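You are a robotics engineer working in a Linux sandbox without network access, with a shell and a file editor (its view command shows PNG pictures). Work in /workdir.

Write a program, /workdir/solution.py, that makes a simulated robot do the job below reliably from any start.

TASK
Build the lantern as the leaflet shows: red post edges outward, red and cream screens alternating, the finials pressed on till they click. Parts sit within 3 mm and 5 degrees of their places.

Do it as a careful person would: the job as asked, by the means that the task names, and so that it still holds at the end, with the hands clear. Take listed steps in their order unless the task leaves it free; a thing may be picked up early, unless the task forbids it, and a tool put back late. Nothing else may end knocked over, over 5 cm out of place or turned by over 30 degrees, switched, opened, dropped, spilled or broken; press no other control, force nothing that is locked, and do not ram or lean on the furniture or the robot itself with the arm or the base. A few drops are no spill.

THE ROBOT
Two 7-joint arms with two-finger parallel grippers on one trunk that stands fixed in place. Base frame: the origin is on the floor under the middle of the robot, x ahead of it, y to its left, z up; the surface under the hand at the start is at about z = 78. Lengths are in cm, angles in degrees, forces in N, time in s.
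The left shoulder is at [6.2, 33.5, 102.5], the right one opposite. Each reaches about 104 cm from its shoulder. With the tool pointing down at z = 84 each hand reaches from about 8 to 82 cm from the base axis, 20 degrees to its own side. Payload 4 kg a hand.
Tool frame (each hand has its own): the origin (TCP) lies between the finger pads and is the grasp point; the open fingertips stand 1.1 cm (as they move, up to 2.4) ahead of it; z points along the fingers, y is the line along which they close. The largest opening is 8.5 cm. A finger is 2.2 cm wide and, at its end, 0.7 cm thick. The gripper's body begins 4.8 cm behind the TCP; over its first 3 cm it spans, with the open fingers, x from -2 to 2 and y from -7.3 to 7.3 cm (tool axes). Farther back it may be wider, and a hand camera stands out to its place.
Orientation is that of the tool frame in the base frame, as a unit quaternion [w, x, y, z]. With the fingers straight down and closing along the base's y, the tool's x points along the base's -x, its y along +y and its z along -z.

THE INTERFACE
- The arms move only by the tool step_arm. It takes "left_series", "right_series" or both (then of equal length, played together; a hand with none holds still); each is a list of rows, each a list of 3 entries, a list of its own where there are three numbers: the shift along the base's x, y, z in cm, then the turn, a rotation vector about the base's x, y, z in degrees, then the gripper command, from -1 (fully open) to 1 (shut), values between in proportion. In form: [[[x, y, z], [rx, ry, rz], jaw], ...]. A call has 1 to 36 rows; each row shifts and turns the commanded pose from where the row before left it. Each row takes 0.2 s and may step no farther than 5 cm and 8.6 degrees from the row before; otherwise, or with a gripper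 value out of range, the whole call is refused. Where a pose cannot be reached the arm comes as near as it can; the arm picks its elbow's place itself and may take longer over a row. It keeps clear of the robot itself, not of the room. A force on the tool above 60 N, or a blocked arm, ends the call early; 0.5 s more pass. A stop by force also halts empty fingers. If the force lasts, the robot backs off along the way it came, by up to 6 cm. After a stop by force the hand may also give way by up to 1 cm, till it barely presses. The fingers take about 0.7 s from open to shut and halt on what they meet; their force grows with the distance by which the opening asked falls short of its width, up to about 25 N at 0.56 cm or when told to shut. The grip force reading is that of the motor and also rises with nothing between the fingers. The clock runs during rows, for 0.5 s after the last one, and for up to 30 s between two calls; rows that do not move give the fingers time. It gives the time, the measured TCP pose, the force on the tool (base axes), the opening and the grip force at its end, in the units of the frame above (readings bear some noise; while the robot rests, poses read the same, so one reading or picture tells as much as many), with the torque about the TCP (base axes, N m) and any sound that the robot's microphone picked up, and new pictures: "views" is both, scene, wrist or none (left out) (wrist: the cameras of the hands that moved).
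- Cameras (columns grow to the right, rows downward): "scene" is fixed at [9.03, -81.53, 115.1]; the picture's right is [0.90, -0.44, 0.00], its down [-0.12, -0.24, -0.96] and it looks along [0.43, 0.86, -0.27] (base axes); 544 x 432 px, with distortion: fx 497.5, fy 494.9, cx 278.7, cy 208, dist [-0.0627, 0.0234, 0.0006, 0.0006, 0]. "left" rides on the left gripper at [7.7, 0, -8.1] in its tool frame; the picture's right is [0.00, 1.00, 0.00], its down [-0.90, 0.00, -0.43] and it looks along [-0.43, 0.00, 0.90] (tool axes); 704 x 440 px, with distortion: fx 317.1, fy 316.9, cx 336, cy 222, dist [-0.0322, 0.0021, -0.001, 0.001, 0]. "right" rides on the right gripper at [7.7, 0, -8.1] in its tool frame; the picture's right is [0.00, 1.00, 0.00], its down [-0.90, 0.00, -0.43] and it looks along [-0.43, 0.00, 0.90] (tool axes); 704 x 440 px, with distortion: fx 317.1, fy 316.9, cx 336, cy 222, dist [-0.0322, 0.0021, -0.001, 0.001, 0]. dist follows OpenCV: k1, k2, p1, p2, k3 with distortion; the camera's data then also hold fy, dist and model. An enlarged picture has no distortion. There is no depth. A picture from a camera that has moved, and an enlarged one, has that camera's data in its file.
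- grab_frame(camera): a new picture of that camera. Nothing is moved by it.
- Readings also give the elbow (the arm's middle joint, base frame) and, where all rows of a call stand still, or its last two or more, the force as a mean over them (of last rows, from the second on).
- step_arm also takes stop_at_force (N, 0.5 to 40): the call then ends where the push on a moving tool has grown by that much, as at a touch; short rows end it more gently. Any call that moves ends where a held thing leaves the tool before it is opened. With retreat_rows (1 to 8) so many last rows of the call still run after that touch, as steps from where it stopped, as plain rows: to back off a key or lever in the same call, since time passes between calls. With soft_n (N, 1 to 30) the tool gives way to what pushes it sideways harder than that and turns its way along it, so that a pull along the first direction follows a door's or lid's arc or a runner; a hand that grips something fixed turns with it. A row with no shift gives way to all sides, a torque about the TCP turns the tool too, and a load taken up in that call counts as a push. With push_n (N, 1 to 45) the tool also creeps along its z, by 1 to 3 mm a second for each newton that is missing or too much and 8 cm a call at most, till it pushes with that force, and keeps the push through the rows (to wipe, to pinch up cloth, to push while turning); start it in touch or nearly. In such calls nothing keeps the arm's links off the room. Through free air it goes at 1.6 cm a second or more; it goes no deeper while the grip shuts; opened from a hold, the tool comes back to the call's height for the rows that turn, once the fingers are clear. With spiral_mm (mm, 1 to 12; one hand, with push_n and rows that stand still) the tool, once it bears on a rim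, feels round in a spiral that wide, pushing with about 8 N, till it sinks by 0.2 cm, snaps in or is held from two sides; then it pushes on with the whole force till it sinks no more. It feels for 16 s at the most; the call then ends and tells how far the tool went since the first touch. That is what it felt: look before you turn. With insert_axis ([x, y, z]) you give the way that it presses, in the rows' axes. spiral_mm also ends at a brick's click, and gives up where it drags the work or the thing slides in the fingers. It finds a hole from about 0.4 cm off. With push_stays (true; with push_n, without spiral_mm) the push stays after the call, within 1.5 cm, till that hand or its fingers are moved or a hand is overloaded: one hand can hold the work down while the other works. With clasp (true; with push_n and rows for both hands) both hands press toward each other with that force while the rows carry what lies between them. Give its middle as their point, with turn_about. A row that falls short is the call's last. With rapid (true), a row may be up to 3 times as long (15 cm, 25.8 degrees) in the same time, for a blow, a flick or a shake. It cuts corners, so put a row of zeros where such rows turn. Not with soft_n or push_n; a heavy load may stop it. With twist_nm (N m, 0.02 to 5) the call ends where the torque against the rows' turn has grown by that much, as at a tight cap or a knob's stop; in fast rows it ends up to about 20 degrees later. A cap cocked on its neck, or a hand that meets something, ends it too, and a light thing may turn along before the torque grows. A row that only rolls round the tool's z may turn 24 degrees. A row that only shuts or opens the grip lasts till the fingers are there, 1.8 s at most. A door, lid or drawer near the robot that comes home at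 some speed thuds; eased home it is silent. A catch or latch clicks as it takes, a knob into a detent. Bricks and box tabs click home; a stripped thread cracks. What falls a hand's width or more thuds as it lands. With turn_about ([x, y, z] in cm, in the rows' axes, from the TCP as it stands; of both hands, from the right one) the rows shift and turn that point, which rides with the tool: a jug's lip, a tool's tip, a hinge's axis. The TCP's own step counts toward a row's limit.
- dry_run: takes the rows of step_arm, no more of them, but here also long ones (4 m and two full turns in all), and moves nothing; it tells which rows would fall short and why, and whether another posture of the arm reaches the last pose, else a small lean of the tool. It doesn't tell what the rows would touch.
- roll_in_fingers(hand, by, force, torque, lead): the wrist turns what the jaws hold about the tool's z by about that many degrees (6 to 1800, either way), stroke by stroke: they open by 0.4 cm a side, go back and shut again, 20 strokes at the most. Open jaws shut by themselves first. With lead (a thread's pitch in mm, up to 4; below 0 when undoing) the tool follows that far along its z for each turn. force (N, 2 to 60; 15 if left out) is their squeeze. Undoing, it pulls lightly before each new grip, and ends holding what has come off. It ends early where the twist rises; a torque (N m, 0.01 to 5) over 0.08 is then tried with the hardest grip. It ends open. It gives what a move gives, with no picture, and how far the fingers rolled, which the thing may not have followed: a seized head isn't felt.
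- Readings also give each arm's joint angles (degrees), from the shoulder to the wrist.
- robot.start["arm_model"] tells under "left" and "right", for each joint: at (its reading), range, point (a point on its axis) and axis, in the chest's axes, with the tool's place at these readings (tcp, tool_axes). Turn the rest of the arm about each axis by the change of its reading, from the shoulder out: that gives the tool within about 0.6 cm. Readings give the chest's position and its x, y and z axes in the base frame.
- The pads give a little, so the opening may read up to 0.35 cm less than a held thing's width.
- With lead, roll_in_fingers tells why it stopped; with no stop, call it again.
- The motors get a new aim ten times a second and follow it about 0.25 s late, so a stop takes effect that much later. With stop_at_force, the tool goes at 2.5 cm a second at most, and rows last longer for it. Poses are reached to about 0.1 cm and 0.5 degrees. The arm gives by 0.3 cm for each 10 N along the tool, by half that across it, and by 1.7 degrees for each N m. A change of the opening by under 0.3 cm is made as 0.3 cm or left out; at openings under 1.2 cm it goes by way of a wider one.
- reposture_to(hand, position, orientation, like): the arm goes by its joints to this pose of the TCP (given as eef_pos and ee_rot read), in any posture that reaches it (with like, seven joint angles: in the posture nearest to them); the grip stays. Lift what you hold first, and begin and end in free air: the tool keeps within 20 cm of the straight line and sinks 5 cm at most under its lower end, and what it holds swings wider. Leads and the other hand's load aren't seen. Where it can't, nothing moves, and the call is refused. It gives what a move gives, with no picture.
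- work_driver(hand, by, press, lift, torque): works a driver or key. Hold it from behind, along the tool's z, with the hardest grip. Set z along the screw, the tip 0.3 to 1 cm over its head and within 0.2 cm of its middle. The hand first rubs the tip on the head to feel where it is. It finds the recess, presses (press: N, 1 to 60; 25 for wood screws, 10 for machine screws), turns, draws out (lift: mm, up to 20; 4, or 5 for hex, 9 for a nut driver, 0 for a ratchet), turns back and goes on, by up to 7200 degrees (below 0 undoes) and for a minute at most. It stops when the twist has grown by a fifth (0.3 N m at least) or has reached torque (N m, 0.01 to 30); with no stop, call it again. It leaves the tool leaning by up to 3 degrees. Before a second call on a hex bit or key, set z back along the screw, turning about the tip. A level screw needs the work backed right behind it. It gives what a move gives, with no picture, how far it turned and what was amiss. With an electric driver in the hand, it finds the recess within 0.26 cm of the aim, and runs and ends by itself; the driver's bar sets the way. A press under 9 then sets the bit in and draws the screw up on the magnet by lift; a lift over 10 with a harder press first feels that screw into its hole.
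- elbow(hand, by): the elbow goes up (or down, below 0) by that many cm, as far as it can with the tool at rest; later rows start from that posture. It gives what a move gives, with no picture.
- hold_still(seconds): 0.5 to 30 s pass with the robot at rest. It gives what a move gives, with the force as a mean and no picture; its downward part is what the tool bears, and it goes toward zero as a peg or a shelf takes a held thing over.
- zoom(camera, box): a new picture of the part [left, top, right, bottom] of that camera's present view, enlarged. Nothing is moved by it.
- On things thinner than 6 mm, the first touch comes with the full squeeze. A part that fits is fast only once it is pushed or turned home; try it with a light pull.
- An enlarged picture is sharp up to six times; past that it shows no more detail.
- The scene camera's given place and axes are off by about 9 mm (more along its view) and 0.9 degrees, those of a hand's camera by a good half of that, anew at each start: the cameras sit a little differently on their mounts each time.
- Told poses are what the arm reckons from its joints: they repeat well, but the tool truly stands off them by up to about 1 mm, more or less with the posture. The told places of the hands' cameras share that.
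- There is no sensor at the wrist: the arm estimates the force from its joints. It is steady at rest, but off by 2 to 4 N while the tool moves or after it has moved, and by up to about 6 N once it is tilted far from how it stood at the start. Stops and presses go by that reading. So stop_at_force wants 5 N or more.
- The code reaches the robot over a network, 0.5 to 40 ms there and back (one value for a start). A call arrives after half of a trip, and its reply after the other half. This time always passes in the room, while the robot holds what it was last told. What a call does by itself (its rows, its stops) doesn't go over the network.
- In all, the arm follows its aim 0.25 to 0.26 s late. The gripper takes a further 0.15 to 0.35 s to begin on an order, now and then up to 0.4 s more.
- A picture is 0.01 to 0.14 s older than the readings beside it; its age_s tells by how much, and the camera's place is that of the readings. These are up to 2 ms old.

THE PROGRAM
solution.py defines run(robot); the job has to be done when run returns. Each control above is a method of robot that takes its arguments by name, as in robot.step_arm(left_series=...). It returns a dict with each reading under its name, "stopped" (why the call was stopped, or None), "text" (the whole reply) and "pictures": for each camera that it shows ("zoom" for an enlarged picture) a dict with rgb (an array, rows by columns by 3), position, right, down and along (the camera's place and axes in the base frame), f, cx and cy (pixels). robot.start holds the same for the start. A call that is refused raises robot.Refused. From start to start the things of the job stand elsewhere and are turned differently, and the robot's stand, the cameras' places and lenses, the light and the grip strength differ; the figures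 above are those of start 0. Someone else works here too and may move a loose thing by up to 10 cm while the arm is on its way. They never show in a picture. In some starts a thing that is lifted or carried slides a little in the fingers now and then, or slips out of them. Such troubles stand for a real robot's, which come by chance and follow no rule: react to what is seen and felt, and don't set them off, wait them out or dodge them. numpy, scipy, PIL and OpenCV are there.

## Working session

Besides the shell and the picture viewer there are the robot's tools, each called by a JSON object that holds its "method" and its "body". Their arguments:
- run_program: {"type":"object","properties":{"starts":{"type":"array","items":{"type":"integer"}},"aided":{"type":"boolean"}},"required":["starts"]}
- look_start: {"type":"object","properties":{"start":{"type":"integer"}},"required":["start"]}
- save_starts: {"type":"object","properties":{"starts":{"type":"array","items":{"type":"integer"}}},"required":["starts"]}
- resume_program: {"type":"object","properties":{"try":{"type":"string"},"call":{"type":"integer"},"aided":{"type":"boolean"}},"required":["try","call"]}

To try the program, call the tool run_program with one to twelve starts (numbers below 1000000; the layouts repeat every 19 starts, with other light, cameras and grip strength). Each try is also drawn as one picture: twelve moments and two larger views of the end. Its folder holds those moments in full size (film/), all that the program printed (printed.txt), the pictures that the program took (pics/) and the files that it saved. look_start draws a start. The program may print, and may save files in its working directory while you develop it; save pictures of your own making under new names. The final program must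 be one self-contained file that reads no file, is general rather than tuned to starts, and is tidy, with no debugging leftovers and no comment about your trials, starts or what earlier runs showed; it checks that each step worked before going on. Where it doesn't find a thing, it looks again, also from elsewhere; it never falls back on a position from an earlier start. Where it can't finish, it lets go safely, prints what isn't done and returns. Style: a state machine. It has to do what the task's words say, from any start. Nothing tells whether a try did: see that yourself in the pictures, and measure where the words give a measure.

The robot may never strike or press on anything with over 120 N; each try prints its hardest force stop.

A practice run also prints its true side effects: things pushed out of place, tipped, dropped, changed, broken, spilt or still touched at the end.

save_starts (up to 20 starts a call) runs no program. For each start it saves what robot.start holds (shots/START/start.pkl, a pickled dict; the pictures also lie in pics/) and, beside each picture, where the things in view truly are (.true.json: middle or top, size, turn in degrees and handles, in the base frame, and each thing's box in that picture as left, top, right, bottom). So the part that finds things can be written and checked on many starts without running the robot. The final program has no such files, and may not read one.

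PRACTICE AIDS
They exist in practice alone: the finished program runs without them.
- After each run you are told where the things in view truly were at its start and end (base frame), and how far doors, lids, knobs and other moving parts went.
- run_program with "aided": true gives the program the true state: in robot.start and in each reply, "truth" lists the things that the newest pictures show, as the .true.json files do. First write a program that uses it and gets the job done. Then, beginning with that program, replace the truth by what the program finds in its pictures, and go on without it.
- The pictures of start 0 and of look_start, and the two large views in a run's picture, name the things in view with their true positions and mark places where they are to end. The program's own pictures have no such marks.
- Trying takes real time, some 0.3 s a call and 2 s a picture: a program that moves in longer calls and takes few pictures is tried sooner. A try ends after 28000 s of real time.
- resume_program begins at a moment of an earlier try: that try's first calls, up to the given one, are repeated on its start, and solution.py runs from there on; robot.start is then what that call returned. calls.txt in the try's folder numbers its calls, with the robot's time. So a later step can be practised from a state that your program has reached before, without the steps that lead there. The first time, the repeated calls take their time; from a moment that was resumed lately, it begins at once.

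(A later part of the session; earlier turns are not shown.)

```bash
cd /workdir; cat src/a_geometry.py src/b_shapes.py
```

```text
"""Builds the six-sided lantern in the leaflet's order.

Candle, posts, red screens, cream screens, top ring, finials.  Things are found by fitting
their outlines to the pictures of the hand cameras, whose mounts are measured first.  Every
part is looked at before it is taken, in the fingers before it is set in, and again after.
Lengths are in cm, angles in degrees, forces in N.
"""
import functools
import itertools
import math

import cv2
import numpy as np
from scipy import ndimage
from scipy.spatial.transform import Rotation

# ------------------------------------------------------------------------------ geometry

UP = np.array([0.0, 0.0, 1.0])
TOOL_DOWN = np.diag([-1.0, 1.0, -1.0])


def vec(*values):
    return np.array(values, float)


def norm(v):
    return np.linalg.norm(v, axis=-1)


def unit(v):
    return v / np.maximum(norm(v), 1e-12)[..., None]


def wrap(angle, period=360.0):
    return (angle + period / 2) % period - period / 2


def heading(angle):
    return vec(math.cos(math.radians(angle)), math.sin(math.radians(angle)), 0)


def azimuth(v):
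    return math.degrees(math.atan2(v[1], v[0]))


def angle_between(a, b):
    return math.degrees(math.acos(np.clip(unit(a) @ unit(b), -1, 1)))


def turn(rotvec):
    """The matrix of a rotation vector."""
    return cv2.Rodrigues(np.radians(np.asarray(rotvec, float)))[0]


def rotvec_of(matrix):
    return np.degrees(Rotation.from_matrix(matrix).as_rotvec())


def swing(a, b):
    """The shortest rotation that takes direction a to direction b."""
    return turn(unit(np.cross(a, b)) * angle_between(a, b))


def tool_axes(yaw, tilt=0.0):
    """Fingers down, closing across the heading yaw, then tipped toward that heading."""
    return turn([0, 0, yaw]) @ turn([0, -tilt, 0]) @ TOOL_DOWN


class Pose:
    """A frame: its origin p and its axes, the columns of R."""

    def __init__(self, p=(0, 0, 0), R=None):
        self.p = np.array(p, float)
        self.R = np.eye(3) if R is None else R

    @staticmethod
    def flat(p, yaw=0.0):
        return Pose(p, turn([0, 0, yaw]))

    @staticmethod
    def lying(p, direction):
        """A frame whose z lies level along the heading and whose x points up."""
        z = heading(direction)
        return Pose(p, np.column_stack([UP, np.cross(z, UP), z]))

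    def __matmul__(self, other):
        if isinstance(other, Pose):
            return Pose(self.p + self.R @ other.p, self.R @ other.R)
        return np.asarray(other, float) @ self.R.T + self.p

    def inv(self):
        return Pose(-self.p @ self.R, self.R.T)

    def shifted(self, shift):
        return Pose(self.p + shift, self.R)

    def raised(self, height):
        return self.shifted(height * UP)

    def turned(self, rotation, about):
        return Pose(about + rotation @ (self.p - about), rotation @ self.R)

    def nudged(self, step, frame):
        """Moved by three shifts and three turns in the given frame."""
        return frame @ Pose(step[:3], turn(step[3:])) @ frame.inv() @ self

    def angle_to(self, other):
        return float(norm(rotvec_of(self.R.T @ other.R)))

    @property
    def yaw(self):
        return azimuth(self.R[:, 0])

    @property
    def axis(self):
        return self.R[:, 2]

    @property
    def lean(self):
        return angle_between(self.axis, UP)


def polygon(radius, sides=6, phase=0.0):
    return np.array([radius * heading(phase + 360 * k / sides)[:2] for k in range(sides)])


CIRCLE = polygon(1.0, 48)


def rectangle(x0, x1, y0, y1):
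    return np.array([[x0, y0], [x1, y0], [x1, y1], [x0, y1]], float)


def placed(corners, yaw, shift=(0, 0)):
    """A flat outline, shifted and then turned about the origin."""
    return (corners + shift) @ turn([0, 0, yaw])[:2, :2].T


class Prism:
    """A convex outline (anticlockwise) between two heights, kept as its bounding planes."""

    def __init__(self, corners, low, high):
        along = unit(np.roll(corners, -1, 0) - corners)
        sides = np.column_stack([along[:, 1], -along[:, 0], 0 * along[:, 0]])
        self.normals = np.vstack([sides, UP, -UP])
        self.offsets = np.r_[(sides[:, :2] * corners).sum(1), high, -low]
        self.plan, self.low, self.high = corners, low, high
        self.corners = np.array([[x, y, z] for z in (low, high) for x, y in corners])

    def distance(self, points):
        """Never more than the true distance; below zero inside."""
        beyond = points @ self.normals.T - self.offsets
        side, level = beyond[..., :-2].max(-1), beyond[..., -2:].max(-1)
        return np.where((side > 0) & (level > 0), np.hypot(side, level), np.maximum(side, level))

    def hides(self, points, eye, grow):
        """Which sight lines from the points to the eye pass through it."""
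        start = points @ self.normals.T - self.offsets - grow
        rate = (self.normals @ eye - self.offsets - grow) - start
        crossing = -start / np.where(np.abs(rate) < 1e-9, 1e-9, rate)
        enter = np.where(rate < 0, crossing, 0).max(1)
        leave = np.where(rate >= 0, crossing, 1).min(1)
        return np.maximum(enter, 0) < np.minimum(leave, 1)


class Shape:
    """What a thing shows (edges and turned surfaces about z) and what it fills (prisms)."""

    def __init__(self):
        self.edges, self.profiles, self.prisms = [], [], []

    def loop(self, corners, z):
        points = np.column_stack([corners, np.full(len(corners), float(z))])
        self.edges += list(zip(points, np.roll(points, -1, 0)))
        return self

    def uprights(self, corners, low, high):
        self.edges += [(vec(x, y, low), vec(x, y, high)) for x, y in corners]
        return self

    def solid(self, corners, low, high):
        self.prisms.append(Prism(corners, low, high))
        return self

    def block(self, corners, low, high):
        self.loop(corners, low).loop(corners, high).uprights(corners, low, high)
        return self.solid(corners, low, high)

    def turned(self, profile, centre=(0, 0)):
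        """An upright round surface, given as (height, radius) pairs from below."""
        self.profiles.append((np.array(profile, float), vec(*centre, 0)))
        return self

    def add(self, other, pose):
        """Joins an upright shape to it."""
        self.edges += [(pose @ a, pose @ b) for a, b in other.edges]
        self.profiles += [(profile, pose @ centre) for profile, centre in other.profiles]
        for prism in other.prisms:
            self.solid(placed(prism.plan, pose.yaw) + pose.p[:2], prism.low + pose.p[2], prism.high + pose.p[2])
        return self

    @property
    def corners(self):
        return np.vstack([prism.corners for prism in self.prisms])

    def balls(self):
        """Points along the edges of its prisms, as balls without a radius."""
        points = []
        for prism in self.prisms:
            low, high = np.split(prism.corners, 2)
            for a, b in zip([*low, *high, *low], [*np.roll(low, 1, 0), *np.roll(high, 1, 0), *high]):
                points.append(np.linspace(a, b, 2 + int(norm(b - a) / 1.5)))
        points = np.unique(np.vstack(points).round(2), axis=0)
        return np.column_stack([points, np.zeros(len(points))])

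    def outline(self, eye, step):
        """Points on its edges and contours as seen from the eye, with their directions."""
        points, tangents = [], []
        if self.edges:
            starts, ends = np.swapaxes(self.edges, 0, 1)
            counts = np.clip(np.rint(norm(ends - starts) / step), 1, 24).astype(int)
            owner = np.repeat(np.arange(len(counts)), counts)
            shares = (np.arange(len(owner)) - (np.cumsum(counts) - counts)[owner] + 0.5) / counts[owner]
            points.append(starts[owner] + shares[:, None] * (ends - starts)[owner])
            tangents.append(unit(ends - starts)[owner])
        for profile, centre in self.profiles:
            contour = turned_contour(profile, eye - centre, step)
            points.append(contour[0] + centre)
            tangents.append(contour[1])
        return np.vstack(points), np.vstack(tangents)


def turned_contour(profile, eye, step):
    """The silhouette of a surface about z: the rim of the union of its cones, as seen."""
    forward = unit(vec(0, 0, profile[:, 0].mean()) - eye)
    right = unit(np.cross(forward, vec(0.31, 0.53, 0.79)))
    screen = np.column_stack([right, np.cross(forward, right)])
    rings = [np.column_stack([radius * CIRCLE, np.full(len(CIRCLE), z)]) for z, radius in profile]
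    points, tangents, hulls = [], [], []

    def flatten(world):
        return (world - eye) @ screen / ((world - eye) @ forward)[:, None]

    for lower, upper in zip(rings, rings[1:]):
        both = np.vstack([lower, upper])
        order = cv2.convexHull(np.float32(1000 * flatten(both)), returnPoints=False)[:, 0]
        rim = both[order]
        lengths = norm(np.roll(rim, -1, 0) - rim)
        marks = np.arange(step / 2, lengths.sum(), step)
        index = np.searchsorted(np.cumsum(lengths), marks)
        along = unit(np.roll(rim, -1, 0) - rim)[index]
        points.append(rim[index] + along * (marks - (np.cumsum(lengths) - lengths)[index])[:, None])
        tangents.append(along)
        hulls.append(flatten(rim))
    owner = np.concatenate([np.full(len(part), k) for k, part in enumerate(points)])
    points, tangents = np.vstack(points), np.vstack(tangents)
    seen, flat = np.ones(len(points), bool), flatten(points)
    for k, hull in enumerate(hulls):
        along = unit(np.roll(hull, -1, 0) - hull)
        outward = np.column_stack([along[:, 1], -along[:, 0]])
        depth = (flat @ outward.T - (outward * hull).sum(1)).max(1) * norm(eye)
        seen &= (owner == k) | (depth > -0.004)
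    return points[seen], tangents[seen]


class Thing:
    """A shape at a pose."""

    def __init__(self, shape, pose, colour=None):
        self.shape, self.pose, self.colour = shape, pose, colour

    def at(self, pose):
        return Thing(self.shape, pose, self.colour)

    def distance(self, points):
        local = self.pose.inv() @ points
        return np.min([prism.distance(local) for prism in self.shape.prisms], axis=0)

    def hides(self, points, eye, grow):
        frame = self.pose.inv()
        local, eye = frame @ points, frame @ eye
        return np.any([prism.hides(local, eye, grow) for prism in self.shape.prisms], axis=0)

    @property
    def corners(self):
        return self.pose @ self.shape.corners

    @property
    def middle(self):
        corners = self.shape.corners
        return self.pose @ ((corners.min(0) + corners.max(0)) / 2)

    @property
    def balls(self):
        return np.column_stack([self.pose @ self.shape.balls[:, :3], self.shape.balls[:, 3]])

    @property
    def lying(self):
        return self.pose.lean > 45


# --------------------------------------------------------------------- the kit and the hand

TABLE_Z = 78.0
BOARD = 0.8                 # thickness of the trays
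RACK_TOP = 2.5              # the posts' block, over the table
BASE_HEIGHT = 2.7
WELL_DEPTH = 1.5
SOCKET_RADIUS = 8.0         # the circle of the posts
BAY_RADIUS = SOCKET_RADIUS * math.cos(math.radians(30))
POST_BODY, TENON, PIN = 12.0, 1.5, 2.0
SCREEN_WIDTH, SCREEN_THICK, SCREEN_HEIGHT = 7.0, 0.4, 11.8
RING_THICK, RING_REST = 1.0, 2.0
CANDLE_RADIUS, CANDLE_BODY, CANDLE_HEIGHT = 2.0, 5.5, 8.1
FINIAL_RADIUS, FINIAL_HEIGHT = 0.9, 2.47

RACK_PLACES = [(x, y) for x in (-3.5, 3.5) for y in (-7, 0, 7)]
PEG_PLACES = [(x, y) for x in (-17.5, -11.5) for y in (-1.5, 3.5, 8.5)]
SLOT_ROWS = (12.5, 17.0, 21.5)
SLOT_PLACES = [(x, y) for x in SLOT_ROWS for y in (-5.2, 5.2)]
POST_BOARD = rectangle(-20.5, 6.5, -11, 11)
SCREEN_BOARD = rectangle(-9, 24, -11, 11)


def make_base():
    """Origin in the middle of its top, x toward a socket."""
    shape = Shape().loop(polygon(9.7), 0).solid(polygon(9.7), -BASE_HEIGHT, 0)
    shape.solid(polygon(10.2), -BASE_HEIGHT, -1.8).loop(polygon(2.12, 24), 0)
    for k in range(6):
        shape.loop(placed(rectangle(-0.55, 0.55, -0.45, 0.45), 60 * k, (SOCKET_RADIUS, 0)), 0)
    return shape


def make_ring():
    """Origin in the middle of its underside, x toward a hole."""
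    outer, inner = polygon(9.8), polygon(5.73, 6, 30)
    shape = Shape().loop(outer, RING_THICK).loop(inner, RING_THICK)
    for k in range(6):
        shape.loop(placed(rectangle(-0.45, 0.45, -0.45, 0.45), 60 * k, (SOCKET_RADIUS, 0)), RING_THICK)
        piece = np.array([inner[5], 8.487 * heading(-30)[:2], outer[0], 8.487 * heading(30)[:2], inner[0]])
        shape.solid(placed(piece, 60 * k), 0, RING_THICK)
    return shape


def make_pin():
    """The brass pin on a post, in the post's frame."""
    top = POST_BODY + PIN
    shape = Shape().turned([(POST_BODY + 0.3, 0.345), (top - 0.25, 0.345), (top, 0.225)])
    return shape.loop(polygon(0.225, 12), top).solid(polygon(0.34, 8), POST_BODY, top - 0.2)


def make_post():
    """Origin at its shoulder, x toward the red edge, z toward the pin."""
    half = np.array([[0.007, 1.188], [-0.283, 1.02], [0.007, 0.518],
                     [-0.452, 0.253], [-0.742, 0.755], [-0.98, 0.618]])
    section = np.vstack([[[0.693, 0]], half, [[-0.624, 0]], half[::-1] * [1, -1]])
    shape = Shape().loop(section, POST_BODY).loop(section, 0)
    shape.uprights(section[[1, 2, 5, 6, 8, 9, 12, 13]], 0, POST_BODY)
    shape.uprights([[0.79, 0], [0.575, 0.205], [0.575, -0.205]], 0.2, POST_BODY - 0.2)
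    shape.solid(section[[0, 1, 6, 8, 13]], 0, POST_BODY)
    return shape.solid(rectangle(-0.5, 0.5, -0.4, 0.4), -TENON, 0).add(make_pin(), Pose())


def make_screen():
    """Origin in the middle of its foot, x square to its faces."""
    plan = rectangle(-SCREEN_THICK / 2, SCREEN_THICK / 2, -SCREEN_WIDTH / 2, SCREEN_WIDTH / 2)
    shape = Shape().block(plan, 0, SCREEN_HEIGHT)
    panel = rectangle(-SCREEN_WIDTH / 2 + 0.6, SCREEN_WIDTH / 2 - 0.6, 0.6, SCREEN_HEIGHT - 0.6)
    for x in (-SCREEN_THICK / 2, SCREEN_THICK / 2):
        corners = np.column_stack([np.full(4, x), panel])
        shape.edges += list(zip(corners, np.roll(corners, -1, 0)))
    return shape


def make_candle():
    shape = Shape().turned([(0, CANDLE_RADIUS), (CANDLE_BODY, CANDLE_RADIUS), (CANDLE_BODY + 0.01, 0.3),
                            (6.3, 0.5), (CANDLE_HEIGHT, 0.08)])
    shape.solid(polygon(CANDLE_RADIUS, 12), 0, CANDLE_BODY)
    return shape.solid(polygon(0.45), CANDLE_BODY, 6.9).solid(polygon(0.08), 6.9, CANDLE_HEIGHT)


def make_finial():
    shape = Shape().turned([(0, 0.78), (0.2, FINIAL_RADIUS), (1.33, FINIAL_RADIUS), (1.72, 0.61),
                            (2.04, 0.6), (FINIAL_HEIGHT, 0.17)])
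    return shape.solid(polygon(0.88, 12), 0.1, 1.4).solid(polygon(0.58, 8), 1.4, 2.3)


def make_post_tray():
    """Origin on the table amid the posts, x away from the finials' pegs."""
    shape = Shape().loop(POST_BOARD, BOARD).solid(POST_BOARD, 0, BOARD)
    block = rectangle(-6.5, 6.5, -11, 11)
    shape.loop(block, RACK_TOP).solid(block, 0, RACK_TOP)
    for place in PEG_PLACES:
        shape.solid(polygon(0.3) + place, 0, BOARD + 0.9)
    return shape


def make_screen_tray():
    """Origin on the table under the ring's place, x toward the screens."""
    shape = Shape().loop(SCREEN_BOARD, BOARD).solid(SCREEN_BOARD, 0, BOARD)
    for y in (-4, 4):
        shape.solid(rectangle(-8, 8, y - 0.6, y + 0.6), 0, RING_REST)
    for x in SLOT_ROWS:
        shape.solid(rectangle(x - 0.8, x + 0.8, -10, 10), 0, 2.8)
    return shape


BASE, RING, POST, SCREEN = make_base(), make_ring(), make_post(), make_screen()
CANDLE, FINIAL, POST_PIN = make_candle(), make_finial(), make_pin()
POST_TRAY, SCREEN_TRAY = make_post_tray(), make_screen_tray()

OPEN = 8.5


def fingertip(opening):
    """How far the fingertips stand ahead of the TCP."""
    return math.sqrt(5.715 ** 2 - (opening / 2 - 0.6) ** 2) - 3.295


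def fingers_shape(opening):
    """The two fingers as they block the hand camera's view, in the tool frame."""
    shape, tip, inner = Shape(), fingertip(opening), opening / 2
    for sign in (1, -1):
        for half, y0, y1, z0, z1 in ((1.1, inner, inner + 0.65, tip - 3.8, tip),
                                     (0.75, inner, inner + 1.25, tip - 4.2, tip - 0.65),
                                     (1.4, inner, inner + 2.6, tip - 8, tip - 3.6),
                                     (1.95, inner + 1.6, 7.3, -10, tip - 4.2)):
            shape.solid(rectangle(-half, half, *sorted((sign * y0, sign * y1))), z0, z1)
    return shape


def hand_balls(opening):
    """The hand as balls (x, y, z, radius) in the tool frame; the pads' corners are sharp."""
    tip, inner, balls = fingertip(opening), opening / 2, []
    knuckle = vec(6.0, -6.2 - 2.5 * opening / OPEN)
    for sign in (1, -1):
        balls += [(x, sign * (inner + y), tip - z, 0) for x in np.linspace(-1.1, 1.1, 7)
                  for y in (0, 0.33, 0.65) for z in (0, 0.6, 1.3, 2.4, 3.8) if z == 0 or y != 0.33]
        balls += [(x, sign * (inner + 1.25), tip - z, 0) for x in (-0.75, 0, 0.75) for z in (0.65, 1.5, 3)]
        balls += [(x, sign * y, z, 1.0) for x in (-0.9, 0.9)
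                  for y, z in np.linspace(vec(inner + 1.4, tip - 4.8), knuckle, 5)]
        balls += [(0, sign * y, -6.9, 2.1) for y in (1, 3)] + [(5.2, sign * 2.6, -14.5, 2.8)]
    balls += [(0, 0, -z, 4.6) for z in (12.5, 16, 20, 24, 28, 32)]
    balls += [(x, 0, -9.8, 2.2) for x in (-3.2, 0, 3.2)] + [(7.8, 0, -9.4, 2.2), (6, 0, -11.5, 2)]
    return np.array(balls)


def clearance(balls, poses, obstacles, enough=4.0):
    """For each pose, the least gap between the balls and the obstacles or the table."""
    centres = np.array([pose @ balls[:, :3] for pose in poses])
    radii = np.broadcast_to(balls[:, 3], centres.shape[:2])
    gaps = np.minimum(centres[..., 2] - TABLE_Z - radii, enough)
    for obstacle in obstacles:
        corners = obstacle.corners
        beyond = np.maximum(corners.min(0) - centres, centres - corners.max(0)).max(-1)
        near = beyond - radii < gaps
        if near.any():
            gaps[near] = np.minimum(gaps[near], obstacle.distance(centres[near]) - radii[near])
    return gaps.min(1)
```

```bash
cd /workdir; cat src/c_vision.py src/d_arm.py
```

```text
# -------------------------------------------------------------------------------- vision

class View:
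    """A picture of a hand camera, with the hand's pose and the correction of the mount."""

    def __init__(self, picture, tool, opening, lens, mount):
        self.rgb = np.float32(picture["rgb"])
        self.smooth = cv2.GaussianBlur(self.rgb, (0, 0), 0.8)
        self.size = vec(self.rgb.shape[1], self.rgb.shape[0])
        self.focal = vec(picture["f"], picture.get("fy", picture["f"]))
        self.centre = vec(picture["cx"], picture["cy"]) - 0.5
        self.dist = np.array(picture.get("dist", np.zeros(5)), float)
        left, _, right = np.linalg.svd(np.column_stack([picture[k] for k in ("right", "down", "along")]))
        self.told = Pose(tool @ lens, left @ right)
        self.tool = tool
        self.fingers = Thing(fingers_shape(opening), tool)
        self.remount(mount)

    def remount(self, mount):
        self.camera = self.tool @ mount @ self.tool.inv() @ self.told
        self.eye = self.camera.p

    def project(self, points):
        local = self.camera.inv() @ points
        depth = np.maximum(local[..., 2], 0.5)
        x, y = np.clip(local[..., 0] / depth, -2, 2), np.clip(local[..., 1] / depth, -2, 2)
        k1, k2, p1, p2, k3 = self.dist
        r2 = x * x + y * y
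        gain = 1 + r2 * (k1 + r2 * (k2 + r2 * k3))
        bent = np.stack([x * gain + 2 * p1 * x * y + p2 * (r2 + 2 * x * x),
                         y * gain + p1 * (r2 + 2 * y * y) + 2 * p2 * x * y], -1)
        return np.where(local[..., 2:] > 0.5, bent * self.focal + self.centre, -1e4)

    def contains(self, pixels, margin=2.0):
        return np.all((pixels > margin) & (pixels < self.size - 1 - margin), axis=-1)

    def shows(self, points, others=()):
        """Which points are in the picture and not behind the fingers or the other things."""
        seen = self.contains(self.project(points)) & ~self.fingers.hides(points, self.eye, 0.08)
        for other in others:
            seen &= ~other.hides(points, self.eye, -0.03)
        return seen

    def sample(self, pixels, image=None):
        grid = np.float32(pixels).reshape(len(pixels), -1, 2)
        image = self.smooth if image is None else image
        values = cv2.remap(image, grid, None, cv2.INTER_LINEAR, borderMode=cv2.BORDER_REPLICATE)
        return values.reshape(*pixels.shape[:-1], 3)

    def colours(self, points, others=()):
        """The colours at those of the points that it shows."""
        points = points[self.shows(points, others)]
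        return self.sample(self.project(points)) if len(points) else np.zeros((0, 3))

    def scale(self, point):
        """Pixels to the cm at that point."""
        return self.focal[0] / norm(point - self.eye)


class Trace:
    """The colour steps across a thing's visible edges in one view."""

    def __init__(self, thing, view, others, reach):
        scale = view.scale(thing.middle)
        eye = thing.pose.inv() @ view.eye
        points, tangents = thing.shape.outline(eye, max(3.0 / scale, 0.08))
        points, tangents = thing.pose @ points, tangents @ thing.pose.R.T
        seen = view.shows(points, others)
        if thing.shape.edges:
            seen &= ~thing.hides(points, view.eye, -0.03)
        points, tangents = points[seen], tangents[seen]
        self.view, self.points, self.scale = view, points, scale
        if not len(points):
            return
        pixels = view.project(points)
        along = unit(view.project(points + 0.01 * tangents) - pixels)
        self.pixels, self.normals = pixels, along[:, ::-1] * [1, -1]
        self.rates = np.stack([((view.project(points + 0.01 * e) - pixels) * self.normals).sum(1)
                               for e in np.eye(3)], 1) / 0.01
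        self.half = int(np.clip(reach * scale, 4, 120))
        offsets = np.arange(-self.half - 1, self.half + 2)
        line = pixels[:, None] + offsets[:, None] * self.normals[:, None]
        colours = sum(view.sample(line + shift * along[:, None]) for shift in (-1.2, 0, 1.2)) / 3
        self.steps = norm(colours[:, 2:] - colours[:, :-2])
        contrast = self.steps / (6 + 0.04 * colours[:, 1:-1].mean(-1))
        self.evidence = contrast ** 2 / (1 + contrast ** 2)
        self.peaks = np.zeros_like(self.steps, bool)
        self.peaks[:, 1:-1] = (self.steps[:, 1:-1] > self.steps[:, :-2]) & (self.steps[:, 1:-1] >= self.steps[:, 2:])

    def jacobian(self, frame, pivot):
        """Pixels across the edges for each cm and degree of motion in that frame."""
        lever = np.cross(self.points - pivot, self.rates)
        return np.hstack([self.rates @ frame, np.radians(lever @ frame)])

    def nearest(self, spread):
        """For each point, the offset of the likeliest edge and the trust in it."""
        offsets = np.arange(-self.half, self.half + 1)
        liking = self.peaks * self.evidence * np.exp(-0.5 * (offsets / spread) ** 2)
        best = np.clip(liking.argmax(1), 1, len(offsets) - 2)
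        rows = np.arange(len(best))
        before, at, after = (self.steps[rows, best + k] for k in (-1, 0, 1))
        fine = np.clip(0.5 * (before - after) / np.minimum(before - 2 * at + after, -1e-6), -0.5, 0.5)
        return offsets[best] + fine, self.evidence[rows, best] * self.peaks[rows, best]


def traces_of(thing, views, others, reach):
    traces = [Trace(thing, view, others, reach) for view in views]
    return [trace for trace in traces if len(trace.points) >= 6]


def agreement(thing, views, others=()):
    """The share of its visible outline along which the pictures show an edge."""
    hits = []
    for trace in traces_of(thing, views, others, 0):
        tolerance = max(1.0, 0.04 * trace.scale)
        offsets, trust = trace.nearest(tolerance)
        hits.append(trust * (np.abs(offsets) < 1.3 * tolerance))
    return float(np.concatenate(hits).mean()) if hits else 0.0


class Fit:
    """Moves a thing onto its edges in the views.

    slack is how far it may be off: three shifts and three turns in the frame, by default its own.
    """

    def __init__(self, thing, views, slack, others=(), frame=None):
        self.thing, self.views, self.others = thing, views, others
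        self.slack = np.maximum(np.array(slack, float), 1e-4)
        self.start, self.frame, self.step = thing.pose, frame or thing.pose, np.zeros(6)
        radius = norm(thing.corners - self.frame.p).max()
        self.reach = self.slack[:3].max() + radius * math.radians(self.slack[3:].max())
        self.random = np.random.default_rng(0)
        self.score = 0.0

    def advance(self, step):
        self.step = self.step + step
        self.thing = self.thing.at(self.start.nudged(self.step, self.frame))

    def jacobian(self, trace):
        return trace.jacobian(self.frame.R, self.frame @ self.step[:3])

    def search(self, share):
        """Takes the best of many poses within that share of the slack."""
        tries = self.random.normal(size=(1500, 6)) * self.slack * share
        tries[0] = 0
        merit, count = np.zeros(len(tries)), 0
        for trace in traces_of(self.thing, self.views, self.others, 2.5 * self.reach * share):
            blur = max(0.7, 0.12 * self.reach * share * trace.scale)
            ridge = ndimage.maximum_filter1d(trace.evidence * trace.peaks, int(blur) | 1, axis=1)
            ridge = ndimage.gaussian_filter1d(ridge, blur / 2 + 0.4, axis=1)
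            some = np.arange(0, len(ridge), 1 + len(ridge) // 250)
            columns = np.rint(self.jacobian(trace)[some] @ tries.T).astype(int) + trace.half
            merit += ridge[some[:, None], np.clip(columns, 0, 2 * trace.half)].sum(0)
            count += len(some)
        merit = merit / max(count, 1) - 0.003 * (((self.step + tries) / self.slack) ** 2).sum(1)
        self.advance(tries[merit.argmax()])
        self.score = merit.max()
        return self

    def polish(self):
        """Narrows the search, then settles by least squares; the score is the agreement."""
        self.search(0.45).search(0.2)
        for spread in (0.15, 0.1, 0.06, 0.04, 0.04):
            system, pull = np.diag(self.slack ** -2.0), -self.step / self.slack ** 2
            for trace in traces_of(self.thing, self.views, self.others, 3 * spread):
                offsets, weights = weighted_offsets(trace, spread)
                jacobian = self.jacobian(trace)
                system += jacobian.T @ (weights[:, None] * jacobian)
                pull += jacobian.T @ (weights * offsets)
            self.advance(np.linalg.solve(system, pull))
        self.score = agreement(self.thing, self.views, self.others)
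        return self


def best_fit(fits, keep=3):
    """Of several first guesses, the thing that agrees best with the views, and its agreement."""
    hopeful = sorted((each.search(1.0) for each in fits), key=lambda each: -each.score)[:keep]
    best = max((each.polish() for each in hopeful), key=lambda each: each.score)
    return best.thing, best.score


def fit(thing, views, slack, others=(), frame=None):
    return best_fit([Fit(thing, views, slack, others, frame)])


def weighted_offsets(trace, spread):
    """Offsets to the nearest edges, and weights that discount those beyond the spread."""
    spread = max(1.0, spread * trace.scale)
    offsets, trust = trace.nearest(spread)
    noise = max(1.0, 0.04 * trace.scale)
    return offsets, trust / (1 + (offsets / spread) ** 2) ** 2 / noise ** 2 * min(1.0, 40 / len(offsets))


def measure_mount(thing, views, others, mount):
    """Corrects the camera's mount so that views from several sides agree on one flat thing."""
    slack = vec(2, 2, 0.01, 0.02, 0.02, 5, 0.4, 0.4, 0.4, 0.6, 0.6, 0.6)
    start, first, step = thing.pose, mount, np.zeros(12)
    lens = Pose(views[0].tool.inv() @ views[0].told.p)
    for spread in (0.8, 0.6, 0.4, 0.3, 0.2, 0.15, 0.1, 0.06, 0.04, 0.04):
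        system, pull = np.diag(slack ** -2.0), -step / slack ** 2
        for trace in traces_of(thing, views, others, 3 * spread):
            offsets, weights = weighted_offsets(trace, spread)
            jacobian = np.hstack([trace.jacobian(thing.pose.R, thing.pose.p),
                                  -trace.jacobian(trace.view.tool.R, trace.view.eye)])
            system += jacobian.T @ (weights[:, None] * jacobian)
            pull += jacobian.T @ (weights * offsets)
        step = step + np.linalg.solve(system, pull)
        thing, mount = thing.at(start.nudged(step[:6], start)), first.nudged(step[6:], lens)
        for view in views:
            view.remount(mount)
    return thing, mount


class Plan:
    """A view redrawn from straight above, true for things at one height."""

    def __init__(self, view, height, low, high, cell, others=()):
        self.low, self.cell, self.height = np.array(low, float), cell, height
        x, y = np.meshgrid(np.arange(low[0], high[0], cell), np.arange(low[1], high[1], cell))
        points = np.stack([x, y, np.full_like(x, height)], -1)
        self.valid = view.shows(points.reshape(-1, 3), others).reshape(x.shape)
        blur = max(0.6, 0.4 * cell * view.scale(points.mean((0, 1))))
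        self.rgb = view.sample(view.project(points), cv2.GaussianBlur(view.rgb, (0, 0), blur))

    def point(self, row, column):
        return np.r_[self.low + self.cell * vec(column, row), self.height]

    def match(self, loops, yaws):
        """The best flat pose for outlines that are light on their left, and its score."""
        light = cv2.GaussianBlur(np.log(self.rgb[..., 1] + 12), (0, 0), 0.7)
        slope = np.stack(np.gradient(light)[::-1], -1)
        slope *= (ndimage.binary_erosion(self.valid, iterations=2) / np.hypot(norm(slope), 0.07))[..., None]
        points, normals = [], []
        for corners in loops:
            for a, b in zip(corners, np.roll(corners, -1, 0)):
                count = max(2, round(norm(b - a) / self.cell))
                points.append(a + np.outer((np.arange(count) + 0.5) / count, b - a))
                normals.append(np.tile(unit(b - a)[::-1] * [-1, 1], (count, 1)))
        points, normals = np.vstack(points), np.vstack(normals)
        half = int(norm(points).max() / self.cell) + 2
        best = (-1.0, None)
        for yaw in yaws:
            cells = np.rint(placed(points, yaw) / self.cell).astype(int) + half
            kernel = np.zeros((2 * half + 1, 2 * half + 1, 2))
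            np.add.at(kernel, (cells[:, 1], cells[:, 0]), placed(normals, yaw) / len(points))
            score = sum(cv2.filter2D(np.float64(slope[..., k]), -1, kernel[..., k], borderType=cv2.BORDER_CONSTANT)
                        for k in (0, 1))
            if score.max() > best[0]:
                best = (score.max(), Pose.flat(self.point(*np.unravel_index(score.argmax(), score.shape)), yaw))
        return best[1], best[0]


# ---------------------------------------------------------------------------------- arms

UPPER_ARM, FOREARM, WRIST = 42.1, 31.4, 30.95
NEAREST, FARTHEST = 26.0, 71.5      # the wrist from the shoulder
MARGIN = 2.0                        # room left round things on the way
ROW_SHIFT, ROW_TURN, ROWS = 4.5, 8.2, 36


class Setback(Exception):
    """Something did not go as planned."""


class Rig:
    """The robot and its newest readings."""

    def __init__(self, robot):
        self.robot, self.reading, self.clicks = robot, robot.start, 0

    def call(self, name, **arguments):
        try:
            reply = getattr(self.robot, name)(**arguments)
        except self.robot.Refused as refusal:
            raise Setback(f"{name} was refused: {refusal}") from refusal
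        if "left_eef_pos" in reply:
            self.reading = reply
        heard = [line for line in reply["text"].splitlines() if "heard" in line]
        self.clicks += any("snap" in line or "click" in line for line in heard)
        return reply


def blend(start, goal, way_round=0):
    """The poses from start to goal, as a function of the share of the way.

    The fingers' direction swings the short way; the roll about them may go the long way round.
    """
    def parts(pose):
        swung = swing(-UP, pose.axis)
        return rotvec_of(swung), azimuth(swung.T @ -pose.R[:, 0])

    (swing0, yaw0), (swing1, yaw1) = parts(start), parts(goal)
    roll = wrap(yaw1 - yaw0)
    roll -= way_round * math.copysign(360, roll)

    def at(share):
        axes = turn(swing0 + share * (swing1 - swing0)) @ tool_axes(yaw0 + share * roll)
        return Pose(start.p + share * (goal.p - start.p), axes)

    return at, math.hypot(roll, norm(swing1 - swing0))


def leg(start, goal, way_round=0, stride=2.0):
    """Poses from start (left out) to goal, near enough together to be checked."""
    at, angle = blend(start, goal, way_round)
    count = max(1, math.ceil(norm(goal.p - start.p) / stride), math.ceil(angle / 7.5))
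    return [at((k + 1) / count) for k in range(count)]


def paced(start, poses):
    """The same way as rows the arm can take, easing in and out."""
    poses = [start] + poses
    lengths = [max(norm(b.p - a.p) / ROW_SHIFT, a.angle_to(b) / ROW_TURN, 1e-6) for a, b in zip(poses, poses[1:])]
    marks = np.r_[0, np.cumsum(lengths)]
    for count in itertools.count(1):
        speeds = np.minimum(1, 0.4 * np.minimum(np.arange(count) + 1, count - np.arange(count)))
        if speeds.sum() >= marks[-1]:
            break
    rows = []
    for mark in np.cumsum(speeds) / speeds.sum() * marks[-1]:
        k = min(np.searchsorted(marks, mark), len(lengths)) - 1
        rows.append(blend(poses[k], poses[k + 1])[0]((mark - marks[k]) / lengths[k]))
    return rows


class Arm:
    """One arm with its gripper and camera."""

    def __init__(self, rig, side):
        self.rig, self.side = rig, side
        self.sign = 1 if side == "left" else -1
        start = rig.reading
        chest = Pose(start["chest position"], np.transpose(start["chest axes"]))
        column, shoulder = start["arm_model"][side]["point"][:2]
        self.shoulder = chest @ [column[0], column[1], shoulder[2]]
        picture = start["pictures"][side]
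        self.lens = self.pose.inv() @ picture["position"]
        self.gaze = self.pose.R.T @ picture["along"]
        self.mount = Pose()         # correction of the camera's told place
        self.wood = None            # the trays' colour in this camera
        self.gap = OPEN             # the opening asked for
        self.load = None            # the thing held, in the tool frame
        self.width = 0.0            # the opening on it
        self.latest = None          # the newest whole picture
        self.rest = Pose(self.shoulder + vec(33, 8 * self.sign, 8), tool_axes(-60 * self.sign + 180))

    def read(self, name):
        return self.rig.reading[f"{self.side}_{name}"]

    @property
    def pose(self):
        w, x, y, z = self.read("ee_rot")
        return Pose(self.read("eef_pos"), Rotation.from_quat([x, y, z, w]).as_matrix())

    @property
    def held(self):
        return self.load.at(self.pose @ self.load.pose)

    def balls(self, gap=None):
        if self.load:
            return np.vstack([hand_balls(self.width), self.load.balls])
        return hand_balls(max(self.gap, gap or 0))

    # kinematics

    def joints(self, poses):
        """The joint angles with the elbow on top, and the wrist's distance from the shoulder."""
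        def angle(a, b, about):
            return np.degrees(np.arctan2((np.cross(a, b) * about).sum(-1), (a * b).sum(-1)))

        axes = np.array([pose.R for pose in poses])
        fingers = axes[:, :, 2]
        to_wrist = np.array([pose.p for pose in poses]) - WRIST * fingers - self.shoulder
        line, span = unit(to_wrist), np.clip(norm(to_wrist), 12, 73.4)[:, None]
        hinge = unit(np.cross(UP, line))
        foot = (UPPER_ARM ** 2 - FOREARM ** 2 + span ** 2) / (2 * span)
        upper = unit(foot * line + np.sqrt(UPPER_ARM ** 2 - foot ** 2) * np.cross(line, hinge))
        fore = unit(span * line - UPPER_ARM * upper)
        bend = unit(np.cross(fore, fingers))
        angles = np.column_stack([-np.degrees(np.arctan2(line[:, 1], line[:, 0])), angle(UP, upper, hinge),
                                  0 * line[:, 0], angle(upper, fore, hinge), angle(hinge, bend, fore),
                                  angle(fore, fingers, bend), angle(bend, -axes[:, :, 1], fingers)])
        angles[:, ::2] *= self.sign
        return angles, norm(to_wrist)

    def strain(self, poses, moving=False):
        """0 for easy poses, 1 at the edge of what the arm can do.  A way is followed from
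        the present joint angles on, so that no wrist joint is wound past its end."""
        angles, span = self.joints(poses)
        rolls = angles[:, [4, 6]]
        if moving:
            rolls = np.unwrap(rolls, period=360, axis=0)
            rolls += 360 * np.round((np.array(self.read("joint angles"))[[4, 6]] - rolls[0]) / 360)
        shares = [(NEAREST + 5 - span) / 5, (span - FARTHEST + 5) / 5, (np.abs(rolls[:, 0]) - 115) / 40,
                  (45 - angles[:, 5]) / 25, (angles[:, 5] - 104) / 11, (np.abs(rolls[:, 1]) - 125) / 40]
        return np.maximum(np.max(shares, axis=0), 0)

    def within_reach(self, pose):
        """The pose, shifted level toward or away from the shoulder if it has to be."""
        to_wrist = pose.p - WRIST * pose.axis - self.shoulder
        level, rise = norm(to_wrist[:2]), to_wrist[2]
        least = math.sqrt(max((NEAREST + 2) ** 2 - rise ** 2, 15 ** 2))
        most = math.sqrt(max((FARTHEST - 0.5) ** 2 - rise ** 2, 15 ** 2))
        return pose.shifted(np.r_[to_wrist[:2], 0] / level * (np.clip(level, least, most) - level))

    # motion

    def rows(self, start, poses):
        jaw = float(np.clip(1 - 2 * self.gap / OPEN, -1, 1))
        return [[(b.p - a.p).tolist(), rotvec_of(b.R @ a.R.T).tolist(), jaw] for a, b in zip([start] + poses, poses)]

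    def follow(self, poses, **options):
        """Goes through the poses, a row each; tells whether something stopped it."""
        rows = self.rows(self.pose, poses)
        for first in range(0, len(rows), ROWS):
            reply = self.rig.call("step_arm", **{f"{self.side}_series": rows[first:first + ROWS]}, **options)
            self.check_load()
            if reply["stopped"]:
                return True
        return False

    def check_load(self):
        if self.load and self.read("opening") < 0.5 * self.width:
            self.load = None
            raise Setback("the part slipped out of the fingers")

    def arrive(self, rows):
        goal = rows[-1]
        if self.follow(rows + [goal]):
            raise Setback(f"the {self.side} hand was stopped on its way")
        if norm(self.pose.p - goal.p) > 0.8 or self.pose.angle_to(goal) > 4:
            raise Setback(f"the {self.side} hand fell short")

    def move(self, goal):
        """A short straight move through room known to be free."""
        self.arrive(paced(self.pose, leg(self.pose, goal)))

    def feel(self, goal, force, careful=(0.0, 1.0)):
        """Goes straight toward the goal till it meets that force, slowly over its first and
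        last stretch; gives the distance left."""
        start = self.pose
        at, length = blend(start, goal)[0], max(norm(goal.p - start.p), 1e-3)
        marks = [0.0]
        while marks[-1] < length:
            fast = min(1.0, length - careful[1] - marks[-1]) if marks[-1] >= careful[0] else 0
            marks.append(marks[-1] + max(0.2, fast))
        self.follow([at(min(mark / length, 1)) for mark in marks[1:]], stop_at_force=force)
        return float((goal.p - self.pose.p) @ (goal.p - start.p)) / length

    def set_gap(self, gap):
        """Moves the fingers alone; gives the opening they come to."""
        self.gap = min(gap, OPEN)
        self.follow([self.pose])
        return self.read("opening")

    def ways(self, goal, balls, obstacles):
        """Ways to the goal that keep clear of the obstacles, lowest first, as lists of legs."""
        start = self.pose
        room = np.minimum(clearance(balls, [start, goal], obstacles), MARGIN) - 0.2
        ease = max(1.0, *(self.strain([start, goal]) + 0.05))
        for rise, way_round in itertools.product((None, 0, 3, 6, 9, 13, 17, 22, 28), (0, 1)):
            if rise is None:
                legs, needs = [leg(start, goal, way_round)], [room.min()]
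            else:
                height = max(start.p[2], goal.p[2]) + rise
                corners = [start, start.raised(height - start.p[2]), goal.raised(height - goal.p[2]), goal]
                legs = [leg(a, b, way) for a, b, way in zip(corners, corners[1:], (0, way_round, 0))]
                needs = [room[0], MARGIN - 0.2, room[1]]
            legs = [[self.within_reach(pose) for pose in poses] for poses in legs]
            legs[-1][-1] = goal
            strain = self.strain([start] + sum(legs, []), moving=True)
            if strain[1:].max() <= max(ease, strain[0] + 0.05) and all(
                    clearance(balls, poses, obstacles).min() >= need for poses, need in zip(legs, needs)):
                yield legs

    def travel(self, goal, obstacles, gap=None):
        """Goes to the goal round the obstacles, bringing empty fingers to that opening."""
        for attempt in range(2):
            for legs in itertools.islice(self.ways(goal, self.balls(gap), obstacles), 3):
                rows, last = [], self.pose
                for poses in legs:
                    if len(poses) > 1 or norm(poses[0].p - last.p) > 0.05 or len(legs) == 1:
                        rows += paced(last, poses) + [poses[-1]]
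                        last = poses[-1]
                if self.can_follow(rows):
                    self.gap = self.gap if gap is None else gap
                    return self.arrive(rows[:-1])
            if attempt == 0:
                self.unwind(obstacles)
        raise Setback(f"the {self.side} arm finds no way there")

    def can_follow(self, poses):
        stride = math.ceil(len(poses) / ROWS)
        rows = self.rows(self.pose, poses[::-stride][::-1])
        return "fall short" not in self.rig.call("dry_run", **{f"{self.side}_series": rows})["text"]

    def is_wound(self):
        """Whether the elbow has wandered far from the top."""
        actual = np.array(self.read("joint angles"))
        plain = self.joints([self.pose])[0][0]
        return abs(actual[2]) > 110 or np.abs(wrap(actual - plain)[4:]).max() > 22

    def unwind(self, obstacles):
        """Rises into free air and takes the posture with the elbow on top."""
        for rise in range(0, 40, 4):
            high = self.within_reach(self.pose.raised(rise))
            if clearance(self.balls(), [high], obstacles, 12)[0] >= 10:
                break
        if rise:
            self.move(high)
        upright = self.within_reach(Pose(high.p, swing(high.axis, -UP) @ high.R))
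        goal = min((upright.turned(turn([0, 0, yaw]), upright.p) for yaw in (0, 30, -30, 60, -60)),
                   key=lambda pose: round(self.strain([pose])[0], 1))
        x, y, z, w = Rotation.from_matrix(goal.R).as_quat()
        self.rig.call("reposture_to", hand=self.side, position=goal.p.tolist(), orientation=[w, x, y, z],
                      like=self.joints([goal])[0][0].tolist())
        self.check_load()

    # camera

    def view_of(self, picture):
        return View(picture, self.pose, self.read("opening"), self.lens, self.mount)

    def look(self):
        self.latest = self.view_of(self.rig.call("grab_frame", camera=self.side)["pictures"][self.side])
        return self.latest

    def zoom(self, point, size):
        """An enlarged picture, size cm high, round a point of the newest whole picture."""
        whole = self.latest
        high = np.clip(size * whole.scale(point), whole.size[1] / 6, whole.size[1])
        half = whole.size * high / whole.size[1] / 2
        centre = np.clip(whole.project(point), half, whole.size - half)
        box = [int(value) for value in np.r_[centre - half, centre + half]]
        return self.view_of(self.rig.call("zoom", camera=self.side, box=box)["pictures"]["zoom"])

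    def facing(self, point, distance, yaw, tilt):
        """The tool's pose with the camera that far from the point and looking at it."""
        axes = tool_axes(yaw, tilt)
        return Pose(point - axes @ (distance * self.gaze + self.lens), axes)
```

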